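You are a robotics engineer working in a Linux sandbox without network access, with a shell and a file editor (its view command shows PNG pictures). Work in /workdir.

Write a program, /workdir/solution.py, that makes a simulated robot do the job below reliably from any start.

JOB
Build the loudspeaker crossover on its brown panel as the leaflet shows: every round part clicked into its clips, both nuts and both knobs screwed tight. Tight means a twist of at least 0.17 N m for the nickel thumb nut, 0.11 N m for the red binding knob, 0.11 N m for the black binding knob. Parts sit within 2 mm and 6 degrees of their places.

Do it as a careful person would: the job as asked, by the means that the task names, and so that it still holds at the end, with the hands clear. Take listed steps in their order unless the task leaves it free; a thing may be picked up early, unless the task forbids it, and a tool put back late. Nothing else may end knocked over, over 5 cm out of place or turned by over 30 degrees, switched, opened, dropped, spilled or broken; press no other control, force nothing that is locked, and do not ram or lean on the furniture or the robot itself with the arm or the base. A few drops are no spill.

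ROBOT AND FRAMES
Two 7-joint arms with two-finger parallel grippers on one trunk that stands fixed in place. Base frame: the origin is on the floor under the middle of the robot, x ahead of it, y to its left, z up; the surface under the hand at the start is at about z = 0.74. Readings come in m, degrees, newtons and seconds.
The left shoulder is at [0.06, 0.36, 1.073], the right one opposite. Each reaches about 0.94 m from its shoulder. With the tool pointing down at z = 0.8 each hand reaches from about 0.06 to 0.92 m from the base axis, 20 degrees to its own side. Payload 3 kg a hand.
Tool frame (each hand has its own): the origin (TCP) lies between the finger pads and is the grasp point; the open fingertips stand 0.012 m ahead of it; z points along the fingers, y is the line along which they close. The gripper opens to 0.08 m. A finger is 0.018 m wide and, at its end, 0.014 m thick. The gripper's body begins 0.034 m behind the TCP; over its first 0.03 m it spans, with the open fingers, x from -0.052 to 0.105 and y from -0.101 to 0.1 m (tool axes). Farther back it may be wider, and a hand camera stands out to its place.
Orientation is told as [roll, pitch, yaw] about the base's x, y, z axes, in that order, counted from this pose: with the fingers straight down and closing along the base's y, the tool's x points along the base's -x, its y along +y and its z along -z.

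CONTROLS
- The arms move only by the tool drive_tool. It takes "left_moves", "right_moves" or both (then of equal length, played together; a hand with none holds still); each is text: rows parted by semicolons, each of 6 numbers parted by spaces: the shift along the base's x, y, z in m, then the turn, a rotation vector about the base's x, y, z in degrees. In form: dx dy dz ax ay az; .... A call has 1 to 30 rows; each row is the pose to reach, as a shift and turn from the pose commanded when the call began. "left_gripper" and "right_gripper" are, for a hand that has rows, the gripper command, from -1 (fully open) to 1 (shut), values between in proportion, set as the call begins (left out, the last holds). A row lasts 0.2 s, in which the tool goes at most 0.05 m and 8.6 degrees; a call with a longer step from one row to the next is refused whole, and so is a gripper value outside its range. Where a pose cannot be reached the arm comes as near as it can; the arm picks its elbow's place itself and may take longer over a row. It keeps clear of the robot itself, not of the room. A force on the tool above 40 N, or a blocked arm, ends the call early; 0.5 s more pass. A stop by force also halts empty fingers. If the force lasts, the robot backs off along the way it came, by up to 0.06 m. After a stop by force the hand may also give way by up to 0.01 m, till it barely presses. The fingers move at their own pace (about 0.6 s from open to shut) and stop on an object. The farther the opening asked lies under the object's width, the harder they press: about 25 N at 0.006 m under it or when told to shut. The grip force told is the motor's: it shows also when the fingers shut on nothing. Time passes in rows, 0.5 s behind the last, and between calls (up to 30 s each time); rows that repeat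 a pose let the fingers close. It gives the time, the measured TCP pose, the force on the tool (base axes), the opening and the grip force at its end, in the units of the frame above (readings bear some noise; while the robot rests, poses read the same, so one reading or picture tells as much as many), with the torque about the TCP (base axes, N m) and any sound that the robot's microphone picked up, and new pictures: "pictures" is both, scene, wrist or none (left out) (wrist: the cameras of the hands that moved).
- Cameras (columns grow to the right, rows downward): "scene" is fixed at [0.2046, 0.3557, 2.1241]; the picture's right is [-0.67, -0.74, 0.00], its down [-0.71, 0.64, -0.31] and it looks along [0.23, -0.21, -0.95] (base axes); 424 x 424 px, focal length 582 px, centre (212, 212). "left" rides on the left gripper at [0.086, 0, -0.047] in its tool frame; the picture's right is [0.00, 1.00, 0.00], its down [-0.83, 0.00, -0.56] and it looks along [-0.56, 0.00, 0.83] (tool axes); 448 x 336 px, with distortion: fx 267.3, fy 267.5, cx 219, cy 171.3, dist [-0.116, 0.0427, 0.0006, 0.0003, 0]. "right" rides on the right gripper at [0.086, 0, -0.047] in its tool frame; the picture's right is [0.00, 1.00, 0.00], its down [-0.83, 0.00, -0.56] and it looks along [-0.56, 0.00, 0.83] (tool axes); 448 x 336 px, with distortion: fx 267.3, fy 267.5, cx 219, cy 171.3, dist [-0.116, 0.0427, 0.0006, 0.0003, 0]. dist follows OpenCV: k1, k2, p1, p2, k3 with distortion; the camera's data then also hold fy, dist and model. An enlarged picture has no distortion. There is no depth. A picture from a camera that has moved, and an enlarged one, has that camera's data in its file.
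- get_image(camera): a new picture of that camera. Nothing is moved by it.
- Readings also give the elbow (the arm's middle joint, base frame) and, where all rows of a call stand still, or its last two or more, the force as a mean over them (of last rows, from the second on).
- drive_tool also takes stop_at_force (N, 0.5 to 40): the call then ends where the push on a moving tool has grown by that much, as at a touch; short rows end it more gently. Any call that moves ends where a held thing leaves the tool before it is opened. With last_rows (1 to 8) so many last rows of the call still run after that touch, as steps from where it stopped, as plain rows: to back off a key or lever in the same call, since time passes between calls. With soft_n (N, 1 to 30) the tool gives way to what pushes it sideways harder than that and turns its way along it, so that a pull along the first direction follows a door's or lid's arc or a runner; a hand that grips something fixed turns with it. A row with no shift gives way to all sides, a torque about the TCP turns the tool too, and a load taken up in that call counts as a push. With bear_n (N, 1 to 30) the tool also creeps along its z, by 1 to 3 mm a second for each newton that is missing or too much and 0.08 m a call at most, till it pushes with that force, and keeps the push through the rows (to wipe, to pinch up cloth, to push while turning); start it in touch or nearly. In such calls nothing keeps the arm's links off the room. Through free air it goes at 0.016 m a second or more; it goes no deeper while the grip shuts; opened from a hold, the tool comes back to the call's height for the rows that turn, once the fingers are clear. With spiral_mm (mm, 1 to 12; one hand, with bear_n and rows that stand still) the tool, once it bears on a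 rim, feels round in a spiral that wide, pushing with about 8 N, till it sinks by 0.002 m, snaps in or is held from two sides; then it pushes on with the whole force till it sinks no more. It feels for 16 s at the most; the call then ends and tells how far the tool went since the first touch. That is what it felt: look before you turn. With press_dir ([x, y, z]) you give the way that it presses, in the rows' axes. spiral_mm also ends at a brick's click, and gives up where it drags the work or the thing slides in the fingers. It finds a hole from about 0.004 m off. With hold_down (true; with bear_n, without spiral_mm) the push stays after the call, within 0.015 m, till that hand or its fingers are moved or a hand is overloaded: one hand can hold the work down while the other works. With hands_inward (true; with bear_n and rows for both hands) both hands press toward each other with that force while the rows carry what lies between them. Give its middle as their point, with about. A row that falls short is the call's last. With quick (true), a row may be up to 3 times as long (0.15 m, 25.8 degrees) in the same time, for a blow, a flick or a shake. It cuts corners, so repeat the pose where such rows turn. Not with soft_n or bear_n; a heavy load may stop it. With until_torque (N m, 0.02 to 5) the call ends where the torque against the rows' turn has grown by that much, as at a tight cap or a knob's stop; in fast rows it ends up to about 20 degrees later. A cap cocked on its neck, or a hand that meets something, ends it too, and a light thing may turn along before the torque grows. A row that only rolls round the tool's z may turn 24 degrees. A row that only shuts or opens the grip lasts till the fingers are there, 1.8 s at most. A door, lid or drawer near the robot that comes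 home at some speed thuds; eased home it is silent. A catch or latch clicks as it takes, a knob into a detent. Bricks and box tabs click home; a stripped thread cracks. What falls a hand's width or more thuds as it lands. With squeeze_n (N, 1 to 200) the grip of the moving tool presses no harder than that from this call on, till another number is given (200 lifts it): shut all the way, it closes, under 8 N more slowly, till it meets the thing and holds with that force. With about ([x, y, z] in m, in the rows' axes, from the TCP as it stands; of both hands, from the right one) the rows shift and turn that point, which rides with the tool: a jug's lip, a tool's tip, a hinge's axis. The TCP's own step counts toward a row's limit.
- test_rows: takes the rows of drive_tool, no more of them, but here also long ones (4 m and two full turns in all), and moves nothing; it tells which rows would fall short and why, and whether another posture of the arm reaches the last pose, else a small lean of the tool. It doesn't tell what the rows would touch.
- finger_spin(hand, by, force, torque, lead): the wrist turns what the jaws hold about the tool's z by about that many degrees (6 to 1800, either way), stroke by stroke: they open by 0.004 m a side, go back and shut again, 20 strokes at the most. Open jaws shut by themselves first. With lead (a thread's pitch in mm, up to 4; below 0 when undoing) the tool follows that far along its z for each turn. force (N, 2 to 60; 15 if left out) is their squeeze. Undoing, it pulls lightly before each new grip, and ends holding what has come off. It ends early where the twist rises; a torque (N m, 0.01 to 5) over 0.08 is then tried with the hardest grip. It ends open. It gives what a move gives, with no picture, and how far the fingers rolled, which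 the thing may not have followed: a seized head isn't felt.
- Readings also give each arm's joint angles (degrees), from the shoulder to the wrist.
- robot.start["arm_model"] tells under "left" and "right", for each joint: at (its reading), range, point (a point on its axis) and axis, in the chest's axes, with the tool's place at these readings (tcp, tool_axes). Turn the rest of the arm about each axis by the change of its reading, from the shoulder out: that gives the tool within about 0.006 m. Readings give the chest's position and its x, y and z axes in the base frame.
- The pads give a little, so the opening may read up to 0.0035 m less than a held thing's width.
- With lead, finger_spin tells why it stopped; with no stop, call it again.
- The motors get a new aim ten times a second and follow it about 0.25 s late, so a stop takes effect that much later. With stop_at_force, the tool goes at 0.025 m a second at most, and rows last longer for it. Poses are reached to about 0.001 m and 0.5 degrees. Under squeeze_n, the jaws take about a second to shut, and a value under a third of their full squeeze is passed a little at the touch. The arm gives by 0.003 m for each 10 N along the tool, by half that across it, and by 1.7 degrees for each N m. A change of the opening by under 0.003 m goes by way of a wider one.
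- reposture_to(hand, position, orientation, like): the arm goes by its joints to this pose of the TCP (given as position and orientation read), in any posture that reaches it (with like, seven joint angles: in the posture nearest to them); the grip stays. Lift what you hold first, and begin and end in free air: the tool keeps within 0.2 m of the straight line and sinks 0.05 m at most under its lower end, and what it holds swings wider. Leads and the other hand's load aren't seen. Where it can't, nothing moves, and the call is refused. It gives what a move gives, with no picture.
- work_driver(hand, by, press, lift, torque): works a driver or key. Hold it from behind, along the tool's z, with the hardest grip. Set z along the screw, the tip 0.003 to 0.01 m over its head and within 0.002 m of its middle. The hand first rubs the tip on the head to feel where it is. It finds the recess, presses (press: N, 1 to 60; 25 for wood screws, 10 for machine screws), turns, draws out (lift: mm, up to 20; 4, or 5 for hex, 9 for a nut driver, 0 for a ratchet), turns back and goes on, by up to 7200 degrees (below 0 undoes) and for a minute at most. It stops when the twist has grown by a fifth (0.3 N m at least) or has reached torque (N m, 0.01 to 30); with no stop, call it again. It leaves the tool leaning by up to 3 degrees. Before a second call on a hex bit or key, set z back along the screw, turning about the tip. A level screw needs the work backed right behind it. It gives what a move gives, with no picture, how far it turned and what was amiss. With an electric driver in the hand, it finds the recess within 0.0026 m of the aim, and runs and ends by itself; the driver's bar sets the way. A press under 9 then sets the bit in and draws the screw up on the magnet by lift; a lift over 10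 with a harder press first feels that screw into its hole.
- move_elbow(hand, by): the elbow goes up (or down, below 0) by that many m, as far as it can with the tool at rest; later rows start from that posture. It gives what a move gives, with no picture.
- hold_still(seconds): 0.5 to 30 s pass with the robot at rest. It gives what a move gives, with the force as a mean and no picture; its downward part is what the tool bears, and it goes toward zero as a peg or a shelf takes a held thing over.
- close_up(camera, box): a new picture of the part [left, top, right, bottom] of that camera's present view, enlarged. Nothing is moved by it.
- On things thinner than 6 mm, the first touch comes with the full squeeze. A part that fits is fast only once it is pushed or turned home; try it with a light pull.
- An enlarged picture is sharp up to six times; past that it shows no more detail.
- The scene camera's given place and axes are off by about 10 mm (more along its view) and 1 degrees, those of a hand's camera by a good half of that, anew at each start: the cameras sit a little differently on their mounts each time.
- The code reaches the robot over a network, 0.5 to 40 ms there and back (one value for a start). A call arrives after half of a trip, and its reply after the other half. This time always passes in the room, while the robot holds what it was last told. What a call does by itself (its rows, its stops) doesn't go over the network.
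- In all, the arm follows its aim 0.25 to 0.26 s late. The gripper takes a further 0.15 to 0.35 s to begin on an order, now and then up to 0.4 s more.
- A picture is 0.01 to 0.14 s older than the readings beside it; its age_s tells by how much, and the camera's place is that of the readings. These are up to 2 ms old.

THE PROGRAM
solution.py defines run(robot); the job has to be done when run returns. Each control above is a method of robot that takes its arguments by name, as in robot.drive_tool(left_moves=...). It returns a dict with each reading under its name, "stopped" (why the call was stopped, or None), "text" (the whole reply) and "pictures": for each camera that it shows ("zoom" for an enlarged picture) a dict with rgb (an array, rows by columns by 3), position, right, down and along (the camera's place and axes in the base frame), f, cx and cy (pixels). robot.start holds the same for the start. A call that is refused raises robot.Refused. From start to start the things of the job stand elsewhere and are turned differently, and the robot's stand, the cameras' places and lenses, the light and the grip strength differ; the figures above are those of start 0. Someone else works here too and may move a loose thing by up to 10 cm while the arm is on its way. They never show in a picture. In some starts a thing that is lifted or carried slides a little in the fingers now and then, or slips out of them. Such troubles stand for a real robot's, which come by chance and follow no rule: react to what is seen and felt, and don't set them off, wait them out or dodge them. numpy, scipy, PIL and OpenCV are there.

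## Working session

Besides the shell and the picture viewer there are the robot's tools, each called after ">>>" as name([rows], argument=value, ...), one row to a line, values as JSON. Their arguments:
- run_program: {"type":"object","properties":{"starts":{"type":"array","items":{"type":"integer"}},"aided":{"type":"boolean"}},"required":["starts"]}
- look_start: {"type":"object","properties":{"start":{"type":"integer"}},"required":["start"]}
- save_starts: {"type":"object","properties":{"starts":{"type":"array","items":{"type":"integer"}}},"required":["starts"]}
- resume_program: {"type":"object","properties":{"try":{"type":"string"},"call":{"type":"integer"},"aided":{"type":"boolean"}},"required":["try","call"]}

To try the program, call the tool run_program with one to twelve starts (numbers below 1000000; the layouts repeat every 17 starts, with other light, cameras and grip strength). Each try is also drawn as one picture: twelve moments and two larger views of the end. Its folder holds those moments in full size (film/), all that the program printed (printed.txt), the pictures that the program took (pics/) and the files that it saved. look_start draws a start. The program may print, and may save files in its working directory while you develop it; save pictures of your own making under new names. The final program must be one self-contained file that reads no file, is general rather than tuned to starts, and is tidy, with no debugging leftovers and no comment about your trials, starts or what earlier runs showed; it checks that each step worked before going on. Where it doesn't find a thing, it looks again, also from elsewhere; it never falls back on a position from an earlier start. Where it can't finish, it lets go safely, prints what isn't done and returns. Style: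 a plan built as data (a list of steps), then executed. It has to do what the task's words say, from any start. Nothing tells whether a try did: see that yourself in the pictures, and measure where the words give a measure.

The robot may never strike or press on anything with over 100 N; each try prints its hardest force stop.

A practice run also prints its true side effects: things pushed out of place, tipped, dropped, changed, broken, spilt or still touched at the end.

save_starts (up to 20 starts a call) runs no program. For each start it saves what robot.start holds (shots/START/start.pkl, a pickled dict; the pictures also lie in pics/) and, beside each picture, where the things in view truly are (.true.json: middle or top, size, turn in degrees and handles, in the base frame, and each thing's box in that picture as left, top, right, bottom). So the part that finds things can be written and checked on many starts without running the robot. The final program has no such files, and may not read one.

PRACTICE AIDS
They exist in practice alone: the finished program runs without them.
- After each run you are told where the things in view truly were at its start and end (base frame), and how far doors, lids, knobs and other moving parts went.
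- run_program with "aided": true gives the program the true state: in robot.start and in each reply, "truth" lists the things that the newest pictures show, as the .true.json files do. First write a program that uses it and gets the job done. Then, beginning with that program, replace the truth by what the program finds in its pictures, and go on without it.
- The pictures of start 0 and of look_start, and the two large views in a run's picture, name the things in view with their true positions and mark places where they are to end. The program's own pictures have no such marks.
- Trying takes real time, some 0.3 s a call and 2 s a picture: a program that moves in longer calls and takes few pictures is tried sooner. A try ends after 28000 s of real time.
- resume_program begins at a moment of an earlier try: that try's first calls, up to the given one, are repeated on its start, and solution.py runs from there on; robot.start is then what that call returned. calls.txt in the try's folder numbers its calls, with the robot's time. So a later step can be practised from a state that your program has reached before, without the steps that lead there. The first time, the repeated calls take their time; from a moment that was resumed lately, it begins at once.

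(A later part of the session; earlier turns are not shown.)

```bash
cd /workdir; cat src/d_table.py
```

```text
# ---------------------------------------------------------------- the table and what lies on it

def joined(tiles):
    """One view from enlarged pictures that a camera took from one place."""
    first, focal = tiles[0], 560.0
    spans = np.array([(np.array([[0, 0], tile.size - 1]) - tile.centre) / tile.focal for tile in tiles]) * focal
    low, high = spans[:, 0].min(0), spans[:, 1].max(0)
    size = tuple((high - low).astype(int))
    total, cover = 0, 1e-6
    for tile in tiles:
        gain = focal / tile.focal
        warp = np.c_[np.diag(gain), -tile.centre * gain - low]
        fade = np.outer(*(np.minimum(np.arange(n), np.arange(n)[::-1]).clip(1, 30) - 1 for n in tile.size[::-1]))
        fade = cv2.warpAffine(np.float32(fade), warp, size)[..., None]
        total, cover = total + fade * cv2.warpAffine(tile.rgb, warp, size), cover + fade
    view = copy.copy(first)
    view.rgb, view.size = np.uint8(total / cover), np.array(size)
    view.focal, view.centre = np.array([focal, focal]), -low
    return view, cv2.erode(np.uint8(cover[..., 0] > 0.5), np.ones((9, 9)), borderValue=0) > 0


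def reach_down(kind, axes):
    """How far under its middle a part's lowest point lies."""
    cos = axes[..., 2, None]
    return (kind.corners[:, 0] * np.sqrt(np.maximum(1 - cos ** 2, 0)) - kind.corners[:, 1] * cos).max(-1) * MM


def holder(kind, wall):
    """Points (mm) on the two clips or cradles of a part that lies along y; wall is their thickness beside it."""
    side, end = kind.radius / MM + wall, kind.length / MM / 2
    ahead, left = np.meshgrid(np.linspace(-side, side, math.ceil(2 * side) + 1), np.linspace(end - 7, end + 2.5, 11))
    points = np.c_[ahead.ravel(), left.ravel(), np.zeros(ahead.size)]
    return np.vstack([points, points * [1, -1, 1]])


def disc(radius):
    return cv2.getStructuringElement(cv2.MORPH_ELLIPSE, (2 * radius + 1, 2 * radius + 1))


def grown(mask, radius):
    return cv2.dilate(np.uint8(mask), disc(radius)) > 0


class Table:
    """A map of the table, from views of it: what is bare, what is tray, and how high the rest may stand."""
    STEP, SHAPE = 2 * MM, (400, 620)

    def __init__(self, panel, sights):
        self.corner = panel[:2] - [0.36, 0.58]
        self.xy = self.corner + np.moveaxis(np.indices(self.SHAPE), 0, -1) * self.STEP
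        tints = np.vstack([sight.colour[::8, ::8][sight.valid[::8, ::8]] for sight in sights])
        counts, *_ = np.histogram2d(tints[:, 1], tints[:, 2], np.arange(-1.5, 1.5, 0.06))
        counts[22:28, 22:28] = 0
        peak = np.array(np.unravel_index(counts.argmax(), counts.shape)) * 0.06 - 1.47
        self.tint = np.median(tints[np.linalg.norm(tints[:, 1:] - peak, axis=1) < 0.1], 0)
        self.bare, self.tray, self.seen = np.zeros((3, *self.SHAPE), bool)
        self.take(sights)
        self.top = cv2.fillConvexPoly(np.zeros(self.SHAPE, np.uint8), cv2.convexHull(cv2.findNonZero(
            np.uint8(~grown(~self.bare, 3)))), 1)
        self.top = grown(self.top, 3)
        self.tray &= self.top & ~self.bare
        self.slope = self.leaflets(panel)
        self.cradles = self.find_cradles(panel)
        self.ground = self.doubt = None

    def take(self, sights):
        """Makes these the views in which parts are looked for."""
        self.sights, self.things = sights, []
        for sight in sights:
            off = sight.colour - self.tint
            bare = (np.linalg.norm(off[..., 1:], axis=2) < 0.11) & (np.abs(off[..., 0] + 0.15) < 0.65)
            bare = cv2.morphologyEx(np.uint8(bare), cv2.MORPH_OPEN, disc(3))
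            plain = ~grown(np.linalg.norm(sight.edges, axis=2) > 0.4, 3) & (bare == 0)
            plain &= np.linalg.norm(sight.colour[..., 1:], axis=2) < 0.2
            count, patches = cv2.connectedComponents(cv2.morphologyEx(np.uint8(plain), cv2.MORPH_OPEN, disc(4)))
            areas = np.bincount(self.laid(sight, np.uint16(patches), TRAY_Z).ravel(), minlength=count) * self.STEP ** 2
            tray = (patches > 0) & (areas[patches] > 0.0045)
            self.bare |= self.laid(sight, bare, TABLE_Z) > 0
            self.tray |= self.laid(sight, np.uint8(tray), TRAY_Z) > 0
            self.seen |= self.laid(sight, np.ones_like(bare), TABLE_Z) > 0
            self.things.append((bare == 0) & ~grown(tray, 4))

    def laid(self, sight, image, z):
        """An image of that view laid on the map at a height; zero where the view doesn't reach."""
        square = np.float32([[0, 0], [0, 1], [1, 1], [1, 0]]) * 20
        near = sight.view.on_plane(sight.view.sight(sight.view.size / 2), z)[0]
        square += np.float32((near[:2] - self.corner)[::-1] / self.STEP)
        pixels = sight.view.pixel(np.c_[self.corner + square[:, ::-1] * self.STEP, np.full(4, z)])
        warp = cv2.getPerspectiveTransform(square, np.float32(pixels))
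        ahead = (self.xy - sight.view.place[:2]) @ sight.view.axes[:2, 2] > (sight.view.place[2] - z) * sight.view.axes[2, 2]
        return ahead * cv2.warpPerspective(image * sight.valid, warp, self.SHAPE[::-1],
                                           flags=cv2.INTER_NEAREST | cv2.WARP_INVERSE_MAP)

    def cells(self, points):
        at = np.rint((points[..., :2] - self.corner) / self.STEP).astype(int)
        return at[..., 0].clip(0, self.SHAPE[0] - 1), at[..., 1].clip(0, self.SHAPE[1] - 1)

    def leaflets(self, panel):
        """The height of what leans behind the work: it rises from where the bare table is last seen."""
        x = self.xy[..., 0]
        foot = np.where(grown(~grown(~self.bare, 1), 1), x, 0).max(0) + self.STEP
        hidden = (foot > panel[0] + 0.1) & (foot < np.where(self.seen, x, 0).max(0) - 0.008)
        foot = grey_closing(np.where(hidden, foot, x.max() + 0.01), 35)
        return np.where(x >= foot, np.minimum(TABLE_Z + 0.004 + LEAFLET_SLOPE * (x - foot), TABLE_Z + LEAFLET_HEIGHT), 0)

    def find_cradles(self, panel):
        """The heights of the cradles on the tray to the left of the panel, once its outline is laid on the map."""
        walls = np.vstack([holder(kind, 3.5) + [*spot, 1.7 * kind.radius / MM + 0.5] for kind, spot in CRADLES])
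        sketch = np.zeros((341, 341), np.float32)
        for margin, weight in ((8, -1), (0, 1)):
            ahead, left = np.array(TRAY_SIZE) // 2 + margin
            sketch[170 - ahead:171 + ahead, 170 - left:171 + left] = weight
        sketch[tuple(np.int32(walls[:, :2].round() + 170).T)] = -6
        sketch, shown, best = cv2.GaussianBlur(sketch, (0, 0), 1.5), np.float32(self.tray) - self.bare, (-np.inf,)
        for yaw in range(-30, 31):
            warp = cv2.getRotationMatrix2D((170, 170), yaw, MM / self.STEP) - [[0, 0, 85], [0, 0, 85]]
            scores = cv2.filter2D(shown, -1, cv2.warpAffine(sketch, warp, (171, 171)), borderType=cv2.BORDER_CONSTANT)
            _, score, _, at = cv2.minMaxLoc(scores, np.uint8(self.xy[..., 1] > panel[1] + 0.1))
            best = max(best, (score, *self.xy[at[::-1]], TRAY_Z, math.radians(yaw)))
        log('tray', round(best[0]), np.round(np.array(best[1:3]) - panel[:2], 3), round(math.degrees(best[4])))  #DEV
        return self.raised(np.zeros(self.SHAPE), panel_to_base(np.array(best[1:]), walls))

    def raised(self, heights, points):
        heights = heights.copy()
        np.maximum.at(heights, self.cells(points), points[:, 2])
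        return heights

    def on_panel(self, panel, margin=0):
        local = base_to_panel(panel, np.dstack([self.xy, np.zeros(self.SHAPE)]))
        return (np.abs(local[..., :2]) < np.array(PANEL_SIZE[:2]) / 2 + margin).all(-1)

    def with_panel(self, panel):
        """The heights of the ground with the panel, its clips and its posts."""
        post = np.mgrid[-2:3, -2:3, :1].reshape(3, -1).T
        fittings = [holder(step.kind, 2.5) + [*step.spot, step.base + 2 * step.kind.radius / MM] if step.kind.rod else
                    post + [*step.spot, POST_HEIGHTS[step.spot]] for step in PLAN]
        return self.raised(np.where(self.on_panel(panel), np.maximum(self.ground, PANEL_Z), self.ground),
                           panel_to_base(panel, np.vstack(fittings)))

    def level(self, panel, parts):
        """Works out the ground's height, and where there may be something on it besides these parts and the panel."""
        other = np.zeros(self.SHAPE, bool)
        for sight in self.sights:
            shown = np.uint8(~grown(covered(sight.view, parts), 7))
            other |= (self.laid(sight, shown, TABLE_Z) > 0) & (self.laid(sight, shown, TRAY_Z) > 0)
        near_parts = grown(self.with_parts(np.zeros(self.SHAPE), parts) > 0, 10)
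        known = self.bare | self.tray
        nearest = tuple(distance_transform_edt(~known, return_distances=False, return_indices=True))
        tray = (self.tray[nearest] | (grown(self.tray, 3) & ~known)) & ~self.on_panel(panel, 2)
        self.ground = np.max([np.where(tray, TRAY_Z, TABLE_Z), self.slope, self.cradles], 0)
        rims = grown(self.bare, 4) & grown(self.tray, 4)
        self.doubt = ~(known | rims | (near_parts & ~other) | self.on_panel(panel, 6) | grown(self.cradles > 0, 6))

    def with_parts(self, heights, parts):
        return self.raised(heights, np.vstack([np.zeros((0, 3))] + [surface(part) for part in parts]))

    def sights_on(self, point, count=3):
        """The nearest views that show a point well."""
        def shows(sight):
            pixels = sight.view.pixel(point + 0.018 * np.array([[1, 0, 0], [-1, 0, 0], [0, 1, 0], [0, -1, 0]]))
            return sight.view.shows(pixels).all() and sight.valid[tuple(np.int32(pixels).T[::-1])].all()

        best = sorted(filter(shows, self.sights), key=lambda sight: np.linalg.norm(sight.view.place - point))
        return [sight.near(point, 0.065) for sight in best[:count]]

    def leads(self, kind, allowed):
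        """Places where something stands that has a part's colour, the likeliest first."""
        mean, stray = COLOURS[kind.colour]
        alike = [1 / (1 + cv2.transform(((sight.colour - np.float32(mean)) / np.float32(stray)) ** 2,
                                        np.ones((1, 3))) ** 2 / 9) * things + np.float32(1e-6)
                 for sight, things in zip(self.sights, self.things)]
        top = 1.7 * kind.radius if kind.rod else kind.length
        score = 0
        for z in (TABLE_Z + top, TRAY_Z + top):
            maps = np.array([self.laid(sight, image, z) for sight, image in zip(self.sights, alike)])
            score = np.maximum(score, maps.sum(0) / np.maximum((maps > 0).sum(0), 1))
        score = cv2.GaussianBlur(np.float32(score * allowed), (0, 0), 0.4 * kind.radius / self.STEP)
        for _ in range(110):
            _, best, _, at = cv2.minMaxLoc(score)
            if best < 0.14:
                break
            yield self.xy[at[::-1]]
            cv2.circle(score, at, round(max(0.012, 0.35 * kind.length, 0.8 * kind.radius) / self.STEP), 0, -1)

    def resting(self, kind):
        """A penalty on poses that reach into the table or a leaflet, or hang in the air."""
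        def penalty(centres, axes):
            at = self.cells(centres)
            foot = centres[:, 2] - reach_down(kind, axes) - TABLE_Z
            odd = ~self.top[at] | (self.slope[at] > TABLE_Z + 0.01)
            steep = kind.rod * np.clip(np.abs(axes[:, 2]) - 0.35, 0, 0.5)
            return 30 * np.maximum(-foot - 0.001, 0) + 10 * np.maximum(foot - 0.028, 0) + 0.2 * odd + 0.4 * steep
        return penalty

    def search(self, kind, allowed, count):
        """The best finds of a kind of part among the allowed cells."""
        penalty, finds = self.resting(kind), []
        for spot in self.leads(kind, allowed):
            sights = self.sights_on(np.r_[spot, TRAY_Z])[:2]
            finds += guesses(kind, spot, sights, penalty) if sights else []
        for keep, shift, tilt, finest in ((80, 3.0, 15, 1.2), (20, 1.5, 6, 0.5)):
            finds = [(part, self.sights_on(part.centre)) for part in best_apart(finds, keep)]
            finds = [refine(part, sights, shift, tilt, finest, penalty, count=100) for part, sights in finds if sights]
        finds = [(part, self.sights_on(part.centre)) for part in best_apart(finds, 2 * count + 5)]
        finds = [(likeliest([part], sights, 0.5, penalty), len(sights)) for part, sights in finds if sights]
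        return [replace(part, match=part.match - 0.12 * (views == 1)) for part, views in finds]

    def find_parts(self, panel, wanted, known, phantoms, expected=()):
        """Finds loose parts, as many of each kind as wanted tells: first those in plain sight round the panel,
        then also those half hidden, on the panel and far off.
        Phantoms are earlier finds that a closer look did not bear out; expected are those that may still hold."""
        parts, finds = [], []
        for part in expected:
            sights = self.sights_on(part.centre)
            found = refine(part, sights, 1.0, 3, 0.5, self.resting(part.kind)) if sights else part
            finds.append(replace(found, match=found.match + 0.04))
        free = self.top & (self.slope < TABLE_Z + 0.012) & (self.with_parts(np.zeros(self.SHAPE), known) == 0)
        usual = ~self.on_panel(panel, 2) & (np.abs(self.xy[..., 1] - panel[1]) < 0.4)
        rounds = [([(usual, 0)], LIKELY), ([(usual, 0.03), (grown(~usual, 5), 0.08)], LEAST)]
        for areas, least in rounds:
            for sight in self.sights:
                sight.hide(parts)
            for (area, handicap), (kind, count) in itertools.product(areas, wanted.items()):
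                missing = count - sum(part.kind is kind for part in parts)
                for part in self.search(kind, free & area, missing) if missing > 0 else []:
                    refuted = sum(ghost.kind is kind and np.linalg.norm(ghost.centre - part.centre) < 0.008
                                  for ghost in phantoms)
                    finds.append(replace(part, match=part.match - handicap - 0.12 * refuted))
            for part in sorted(finds, key=lambda part: -part.match):
                if part.match > least and sum(other.kind is part.kind for other in parts) < wanted[part.kind]:
                    parts += [] if any(overlap(part, other) for other in parts + known) else [part]
            free &= self.with_parts(np.zeros(self.SHAPE), parts) == 0
        return parts


def best_apart(finds, count):
    """The best finds, leaving out those that repeat a better one."""
    kept = []
    for part in sorted(finds, key=lambda part: -part.match):
        if not any(np.linalg.norm(part.centre - other.centre) < 0.003 and abs(part.axis @ other.axis) > 0.97
                   for other in kept):
            kept.append(part)
    return kept[:count]


def inside(part, points):
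    along = (points - part.centre) @ part.axis
    out = np.linalg.norm(points - part.centre - along[:, None] * part.axis, axis=1)
    return (np.abs(along) < part.kind.length / 2) & (out < part.kind.radius)


def overlap(part, other):
    return any(inside(b, a.centre + 0.7 * (surface(a, 4.0) - a.centre)).mean() > 0.15
               for a, b in ((part, other), (other, part)))


def guesses(kind, spot, sights, penalty, scatter=5.0, count=500):
    """The likeliest poses of a part near a spot: one lying, one at any lean and, unless it is a rod, one standing."""
    chance, finds = np.random.default_rng(1), []
    for spread in [(1, 1, 0), (1, 1, 0.25)] if kind.rod else [(1, 1, 0), (1, 1, 1.5), (0, 0, 1)]:
        axes = chance.normal(size=(count, 3)) * spread
        axes /= np.linalg.norm(axes, axis=1, keepdims=True)
        foot = chance.choice([TABLE_Z, TRAY_Z, TRAY_Z + (0.004 if kind.rod else 0.008)], count, p=[0.5, 0.35, 0.15])
        centres = np.c_[spot + chance.normal(size=(count, 2)) * scatter * MM, foot + reach_down(kind, axes)]
        scores = likeness(kind, centres, axes, sights, 2.0) - penalty(centres, axes)
        finds.append(Part(kind, centres[scores.argmax()], axes[scores.argmax()], scores.max()))
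    return finds


def likeliest(parts, sights, finest, penalty):
    """The best of some poses of a part. One with a top and a foot is also tried the other way up."""
    best = max(parts, key=lambda part: part.match)
    if not best.kind.sided:
        return best
    parts = best_apart([part for part in parts if part.match > best.match - 0.12], 3)
    parts += [refine(Part(part.kind, 2 * part.waist() - part.centre, -part.axis), sights, 1.5, 8, finest, penalty)
              for part in parts]
    return max(parts, key=lambda part: part.match + 0.25 * np.mean([end_pattern(part, sight) for sight in sights]))


def close_fit(part, sights, penalty):
    """The pose of a part as close views show it, searched more widely where it isn't plainly as expected. Its match is
    that of the view which agrees least."""
    tries = [refine(part, sights, 1.5, 4)]
    if tries[0].match < SURE + 0.15 * part.kind.sided:
        wide = [part] + guesses(part.kind, part.centre[:2], sights, penalty, 8.0, 1500)
        tries += [refine(refine(guess, sights, 4, 15, 1.0, penalty), sights, 1.5, 5) for guess in wide]
    best = max(tries, key=lambda part: part.match)
    if best.match < SURE + 0.15 * part.kind.sided and not part.kind.rod:
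        turned = [replace(best, axis=unit(revolved(1, rise, t))) for rise in (-1, 0, 1) for t in np.arange(10) * np.pi / 5]
        turned = best_apart([refine(guess, sights, 3, 15, 0.6, penalty, count=100) for guess in turned], 4)
        tries += [refine(guess, sights, 1.5, 5) for guess in turned]
    found = likeliest(tries, sights, 0.25, None)
    return replace(found, match=min(likeness(found.kind, found.centre[None], found.axis[None], [sight], 0.5)[0]
                                    for sight in sights))


def follow_panel(views, panel, mount, covers, yaws):
    """The panel's place as views from one point show its print, and the number of points of the print that agree.
    Covers are the parts that may hide some of it, yaws the turns from its last place that are tried."""
    points = panel_to_base(panel, LINE_POINTS)
    rays = views[0].place - points
    ways = (points[:, None] + (rays / rays[:, 2:])[:, None] * np.arange(0.5, 90, 2)[:, None] * MM).reshape(-1, 3)
    hidden = np.zeros(len(points), bool)
    for part in covers:
        hidden |= inside(part, ways).reshape(len(points), -1).any(1)

    def fit(start, bonus):
        state = prior = np.r_[start, mount]
        slack = np.r_[0.002, 0.002, 0.0004, 0.003, 1e-7 * np.ones(6)]
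        for width in (2.5, 1.5, 1):
            lines = [find_lines(view, state[:4], width) for view in views]
            lines = [(which[~hidden[which]], sight[~hidden[which]]) for which, sight in lines]
            state, misses = fit_lines(views, lines, prior, slack, state, 0.2 * width)
        return np.r_[state[:2], panel[2], state[3]], bonus * (misses < 0.3).sum()

    turned = [panel + [0, 0, 0, math.radians(yaw)] for yaw in yaws]
    fits = [fit(panel, 1.1)] + [fit(start + line_shift(views, start, 14), 1.0) for start in turned]
    return max(fits, key=lambda fit: fit[1])
```

```bash
cd /workdir; cat src/e_room.py
```

```text
# ---------------------------------------------------------------- choosing poses for the hand

# Points on the hand in mm of the tool frame; a finger's y counts outward from its pad.
FINGER = MM * np.array([(x, y, 12.5) for x in np.linspace(-9, 9, 5) for y in np.linspace(0, 14, 5)] +
                       [(x, y, z) for x in (-9, 0, 9) for y, z in ((0, 3), (14, 3), (0, -6), (14, -6), (19, -10), (26, -16))])
BODY = MM * np.array([(x, y, -34 if abs(y) < 80 else -41) for x in (-15, 15) for y in np.linspace(-101, 101, 17)] +
                     [(x, y, -43 - max(x - 45, 0) / 4) for x in np.linspace(-52, 105, 14) for y in (-22, 0, 22)] +
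                     [(x, y, z) for x in (-24, 24) for y in np.linspace(-101, 101, 9) for z in (-62, -95)] +
                     [revolved(r, z, t) for r, z in ((50, -75), (60, -150), (60, -220)) for t in np.arange(12) * np.pi / 6])
FINGERTIP = 0.0125
TILTS = np.arange(-35, 56, 5.0)


def fingers(openings):
    one = FINGER + np.multiply.outer(openings, LEFT / 2)[..., None, :]
    return np.concatenate([one, one * [1, -1, 1]], -2)


class Room:
    """How high things stand on the table: known things as they are (exact), spread to the sides by a little (tight) and
    by more (loose), things that may be there (doubtful), and all of them together (highest)."""

    def __init__(self, table, heights):
        self.cells = table.cells
        self.exact, self.tight, self.loose = (cv2.dilate(np.float32(heights), disc(radius)) for radius in (0, 1, 3))
        self.doubtful = np.float32(table.doubt * (TABLE_Z + UNKNOWN_HEIGHT))
        sides = cv2.dilate(np.float32(table.slope), disc(9)) - 9 * table.STEP * LEAFLET_SLOPE
        self.highest = np.max([self.loose, cv2.dilate(self.doubtful, disc(3)), sides], 0)

    def sunk(self, heights, places, axes, points):
        """How deep points of the tool frame lie in these heights, at each of many poses."""
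        spots = places[:, None] + points @ axes.swapaxes(1, 2)
        return heights[self.cells(spots)] - spots[..., 2]

    def crowding(self, places, axes, openings):
        """A cost on poses at which the hand touches things or comes near them."""
        tips = places[:, None] + fingers(openings) @ axes.swapaxes(1, 2)
        at, z = self.cells(tips), tips[..., 2]
        exact = np.clip((self.exact[at] - z).max(1) / MM, 0, 10)
        tight, loose = np.clip((self.tight[at] - z) / MM + 1.4, 0, 4), np.clip((self.loose[at] - z) / MM, 0, 4)
        doubtful = self.doubtful[at] - z > 0.01
        body = np.maximum(self.sunk(self.highest, places, axes, BODY).max(1) / MM + 7, 0)
        return 2 * exact + 15 * tight.mean(1) + tight.max(1) + 1.5 * loose.mean(1) + 12 * doubtful.mean(1) + body ** 2 / 2


@dataclass(eq=False)
class Pose:
    """A pose for a hand; spare is how far short of it the fingers would still find a hold."""
    arm: Arm
    place: np.ndarray
    axes: np.ndarray
    opening: float
    cost: float
    spare: float = 0.0

    def back(self, by):
        return self.place - by * self.axes[:, 2]


def tilted(axes, degrees):
    """Tool axes turned about the line along which the fingers close."""
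    return axes @ Rotation.from_rotvec(np.multiply.outer(degrees, LEFT), degrees=True).as_matrix()


def skew(kind, axes):
    """The tilt of the hand that makes a part lie or stand as on the panel, from the part's axis in the tool frame."""
    x, z = axes[..., 0], axes[..., 2]
    angle = np.degrees(np.arctan2(z, x) if kind.rod else np.arctan2(x, -z))
    return np.where(np.abs(axes[..., 1]) > 0.7, 0, angle if kind.sided else wrap(2 * angle) / 2)


def rest_cost(kind, off):
    """A cost on letting a part go that many degrees off its right attitude: it drops back, or stays on its side."""
    off = np.abs(wrap(off) if kind.sided else wrap(2 * off) / 2)
    return np.minimum((off / 7) ** 2, 18 + ((off - 90) / 7) ** 2)


def lean_cost(axes):
    return (np.degrees(np.arccos(np.clip(-axes[..., 2, 2], -1, 1))) / 22) ** 2


def grips(part):
    """Ways to take a part: the tool's axes, the part's width between the pads, a shift along the tool's x, and how far
    before the middle of the part's waist the pads find their first hold."""
    kind, ways = part.kind, []
    level = unit(np.cross(part.axis, UP) + 1e-6 * LEFT)
    across = range(-16, 17, 4) if kind.rod else (-7, -4, -2, 0, 2, 4, 7)
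    lines = [(turn(part.axis, angle) @ level, 2 * kind.radius, across) for angle in range(0, 360, 10)]
    for sign, angle in itertools.product((-1, 1), np.radians([0, -10, 10, -20, 20, -30, 30]) if kind.rod else []):
        cos, sin = math.cos(angle), math.sin(angle)
        corner = abs(kind.length / 2 * abs(sin) - kind.radius * cos) / MM if angle else -3
        lines.append((sign * (cos * part.axis + sin * level), kind.length * cos + 2 * kind.radius * abs(sin),
                      [shift for shift in (-10, -7, -4, -2, 0, 2, 4, 7, 10) if abs(shift) + corner < 7.5]))
    for line, width, shifts in lines:
        if abs(line[2]) < 0.6:
            down = unit(line[2] * line - UP)
            upright = np.c_[np.cross(line, down), line, down]
            for tilt in [np.clip(-skew(kind, upright.T @ part.axis), TILTS[0], TILTS[-1]), *TILTS[1::2]]:
                axes = tilted(upright, tilt)
                for shift in np.array(shifts) * MM:
                    if abs(line @ part.axis) > 0.999:
                        lead = math.sqrt(kind.radius ** 2 - max(abs(shift) - 0.006, 0) ** 2)
                    else:
                        lead = np.ptp(kind.waist[:, 1]) / 2 * MM * (abs(axes[:, 2] @ part.axis) > 0.95)
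                    ways.append((axes, width, shift, max(lead - 0.003, 0)))
    return (np.array(column) for column in zip(*ways))


def best_grasp(room, arms, part, seats, step, bias):
    """The best pose in which to take a part, minding what comes after. Seats tells for each arm what it costs to fit
    the part; bias adds the caller's own costs."""
    kind = part.kind
    axes, widths, shifts, leads = grips(part)
    held = part.axis @ axes
    off = skew(kind, held)
    staged = 12 + (rest_cost(kind, off[:, None] - TILTS[1:-1]) + np.abs(TILTS[1:-1]) / 20).min(1)
    square = (np.abs(off) < SQUARE[step.action] - 2) & (np.abs(held[:, 1]) < 0.7)
    direct = np.where(square & (np.abs(shifts) < (0.005 if kind.rod else 0.0025)), 0.4 * np.abs(off), BARRED)
    awkward = lean_cost(axes) + (200 if kind.rod else 500) * np.abs(shifts) + 4 * (widths > kind.length + 1e-6) * kind.rod
    options = []
    for bite in np.unique([*np.maximum(kind.bite - np.array([0, 0.7, 1.4, 2.5, 4, 5, 6.5]) * MM, MM), -MM, -4 * MM]):
        fit = np.flatnonzero(bite + leads > 0.0009)
        if not len(fit):
            continue
        turns, spare = axes[fit], bite + leads[fit] - 0.0005
        places = part.waist() + (bite - FINGERTIP) * turns[..., 2] - shifts[fit, None] * turns[..., 0]
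        closed = room.crowding(places, turns, widths[fit] + 0.003) + awkward[fit]
        closed += room.crowding(places - 0.02 * turns[..., 2], turns, widths[fit] + 0.012)
        closed += 0.008 / bite if bite > 0 else 8 + 0.004 / spare
        for play, tax in ((0.014, 0), (0.008, 1.5)):
            costs = closed + room.crowding(places, turns, widths[fit] + play) + tax
            for arm in arms:
                total = costs + arm.strain(places, turns) + np.minimum(direct + seats[arm], staged)[fit]
                total += bias(arm, places, turns)
                i = total.argmin()
                options.append(Pose(arm, places[i], turns[i], widths[fit][i] + play, total[i], spare[i]))
    return min(options, key=lambda pose: pose.cost)


def best_seat(room, arm, held, seat):
    """The best pose of the tool that brings a held part (given in the tool frame) to its seat."""
    kind = held.kind
    along = math.degrees(math.atan2(seat.axis[1], seat.axis[0]))
    yaws = [along, along + 180] if kind.rod else np.arange(-180, 180, 15)
    axes = tilted(np.array([attitude(yaw=yaw) for yaw in yaws]), skew(kind, held.axis))
    places, openings = seat.centre - axes @ held.centre, np.full(len(axes), 2 * kind.radius + 0.006)
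    costs = room.crowding(places + 0.003 * UP, axes, openings) + arm.strain(places, axes) + 0.6 * (1 + axes[:, 0, 0])
    i = (costs + 0.2 * np.linalg.norm(axes - arm.axes, axis=(1, 2))).argmin()
    return Pose(arm, places[i], axes[i], openings[i], costs[i])


def next_seat(arm, held, seat):
    """The pose of the tool that brings a held part to its seat with the least turn of the hand."""
    yaw = lean_and_yaw(arm.axes)[1]
    yaw += wrap(2 * (math.degrees(math.atan2(seat.axis[1], seat.axis[0])) - yaw)) / 2 * held.kind.rod
    axes = tilted(attitude(yaw=yaw), skew(held.kind, held.axis))
    return Pose(arm, seat.centre - axes @ held.centre, axes, 2 * held.kind.radius + 0.006, 0.0)


def best_rest(room, arms, arm, held, panel):
    """The best pose of the tool in which to set a held part down on the free table before the panel."""
    kind = held.kind
    off = skew(kind, held.axis)
    tilts = np.r_[np.clip(off, TILTS[0], TILTS[-1]), TILTS]
    axes = np.concatenate([tilted(attitude(yaw=yaw), tilts) for yaw in range(-180, 180, 30)])
    lying = axes @ held.axis
    wrong = np.tile(rest_cost(kind, off - tilts) * (abs(held.axis[1]) < 0.7), 12) + 4 * lying[:, 0] ** 2
    openings, options = np.full(len(axes), arm.width + 0.008), []
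    ring = 0.05 * np.array([revolved(r, 0, t) for r in (0, 0.4, 0.7, 1) for t in np.arange(16) * np.pi / 8])
    for ahead, left in np.mgrid[-130:-261:-30, -180:181:30].reshape(2, -1).T:
        spot = panel_to_base(panel, [ahead, left, -PANEL_SIZE[2]])
        taken = np.mean(room.highest[room.cells(spot + ring)] > TABLE_Z + 0.002)
        if taken < 0.3:
            places = spot + np.outer(reach_down(kind, lying), UP) - axes @ held.centre
            costs = wrong + room.crowding(places + 0.002 * UP, axes, openings) + arm.strain(places, axes) + 0.5 * lean_cost(axes)
            costs += 200 * taken + sum(100 * max(0.05 - other.slack(spot, TOOL_DOWN), 0) for other in arms) - ahead / 100
            i = costs.argmin()
            options.append(Pose(arm, places[i], axes[i], openings[i], costs[i]))
    if not options:
        raise Trouble('there is no free place on the table')
    return min(options, key=lambda pose: pose.cost)
```

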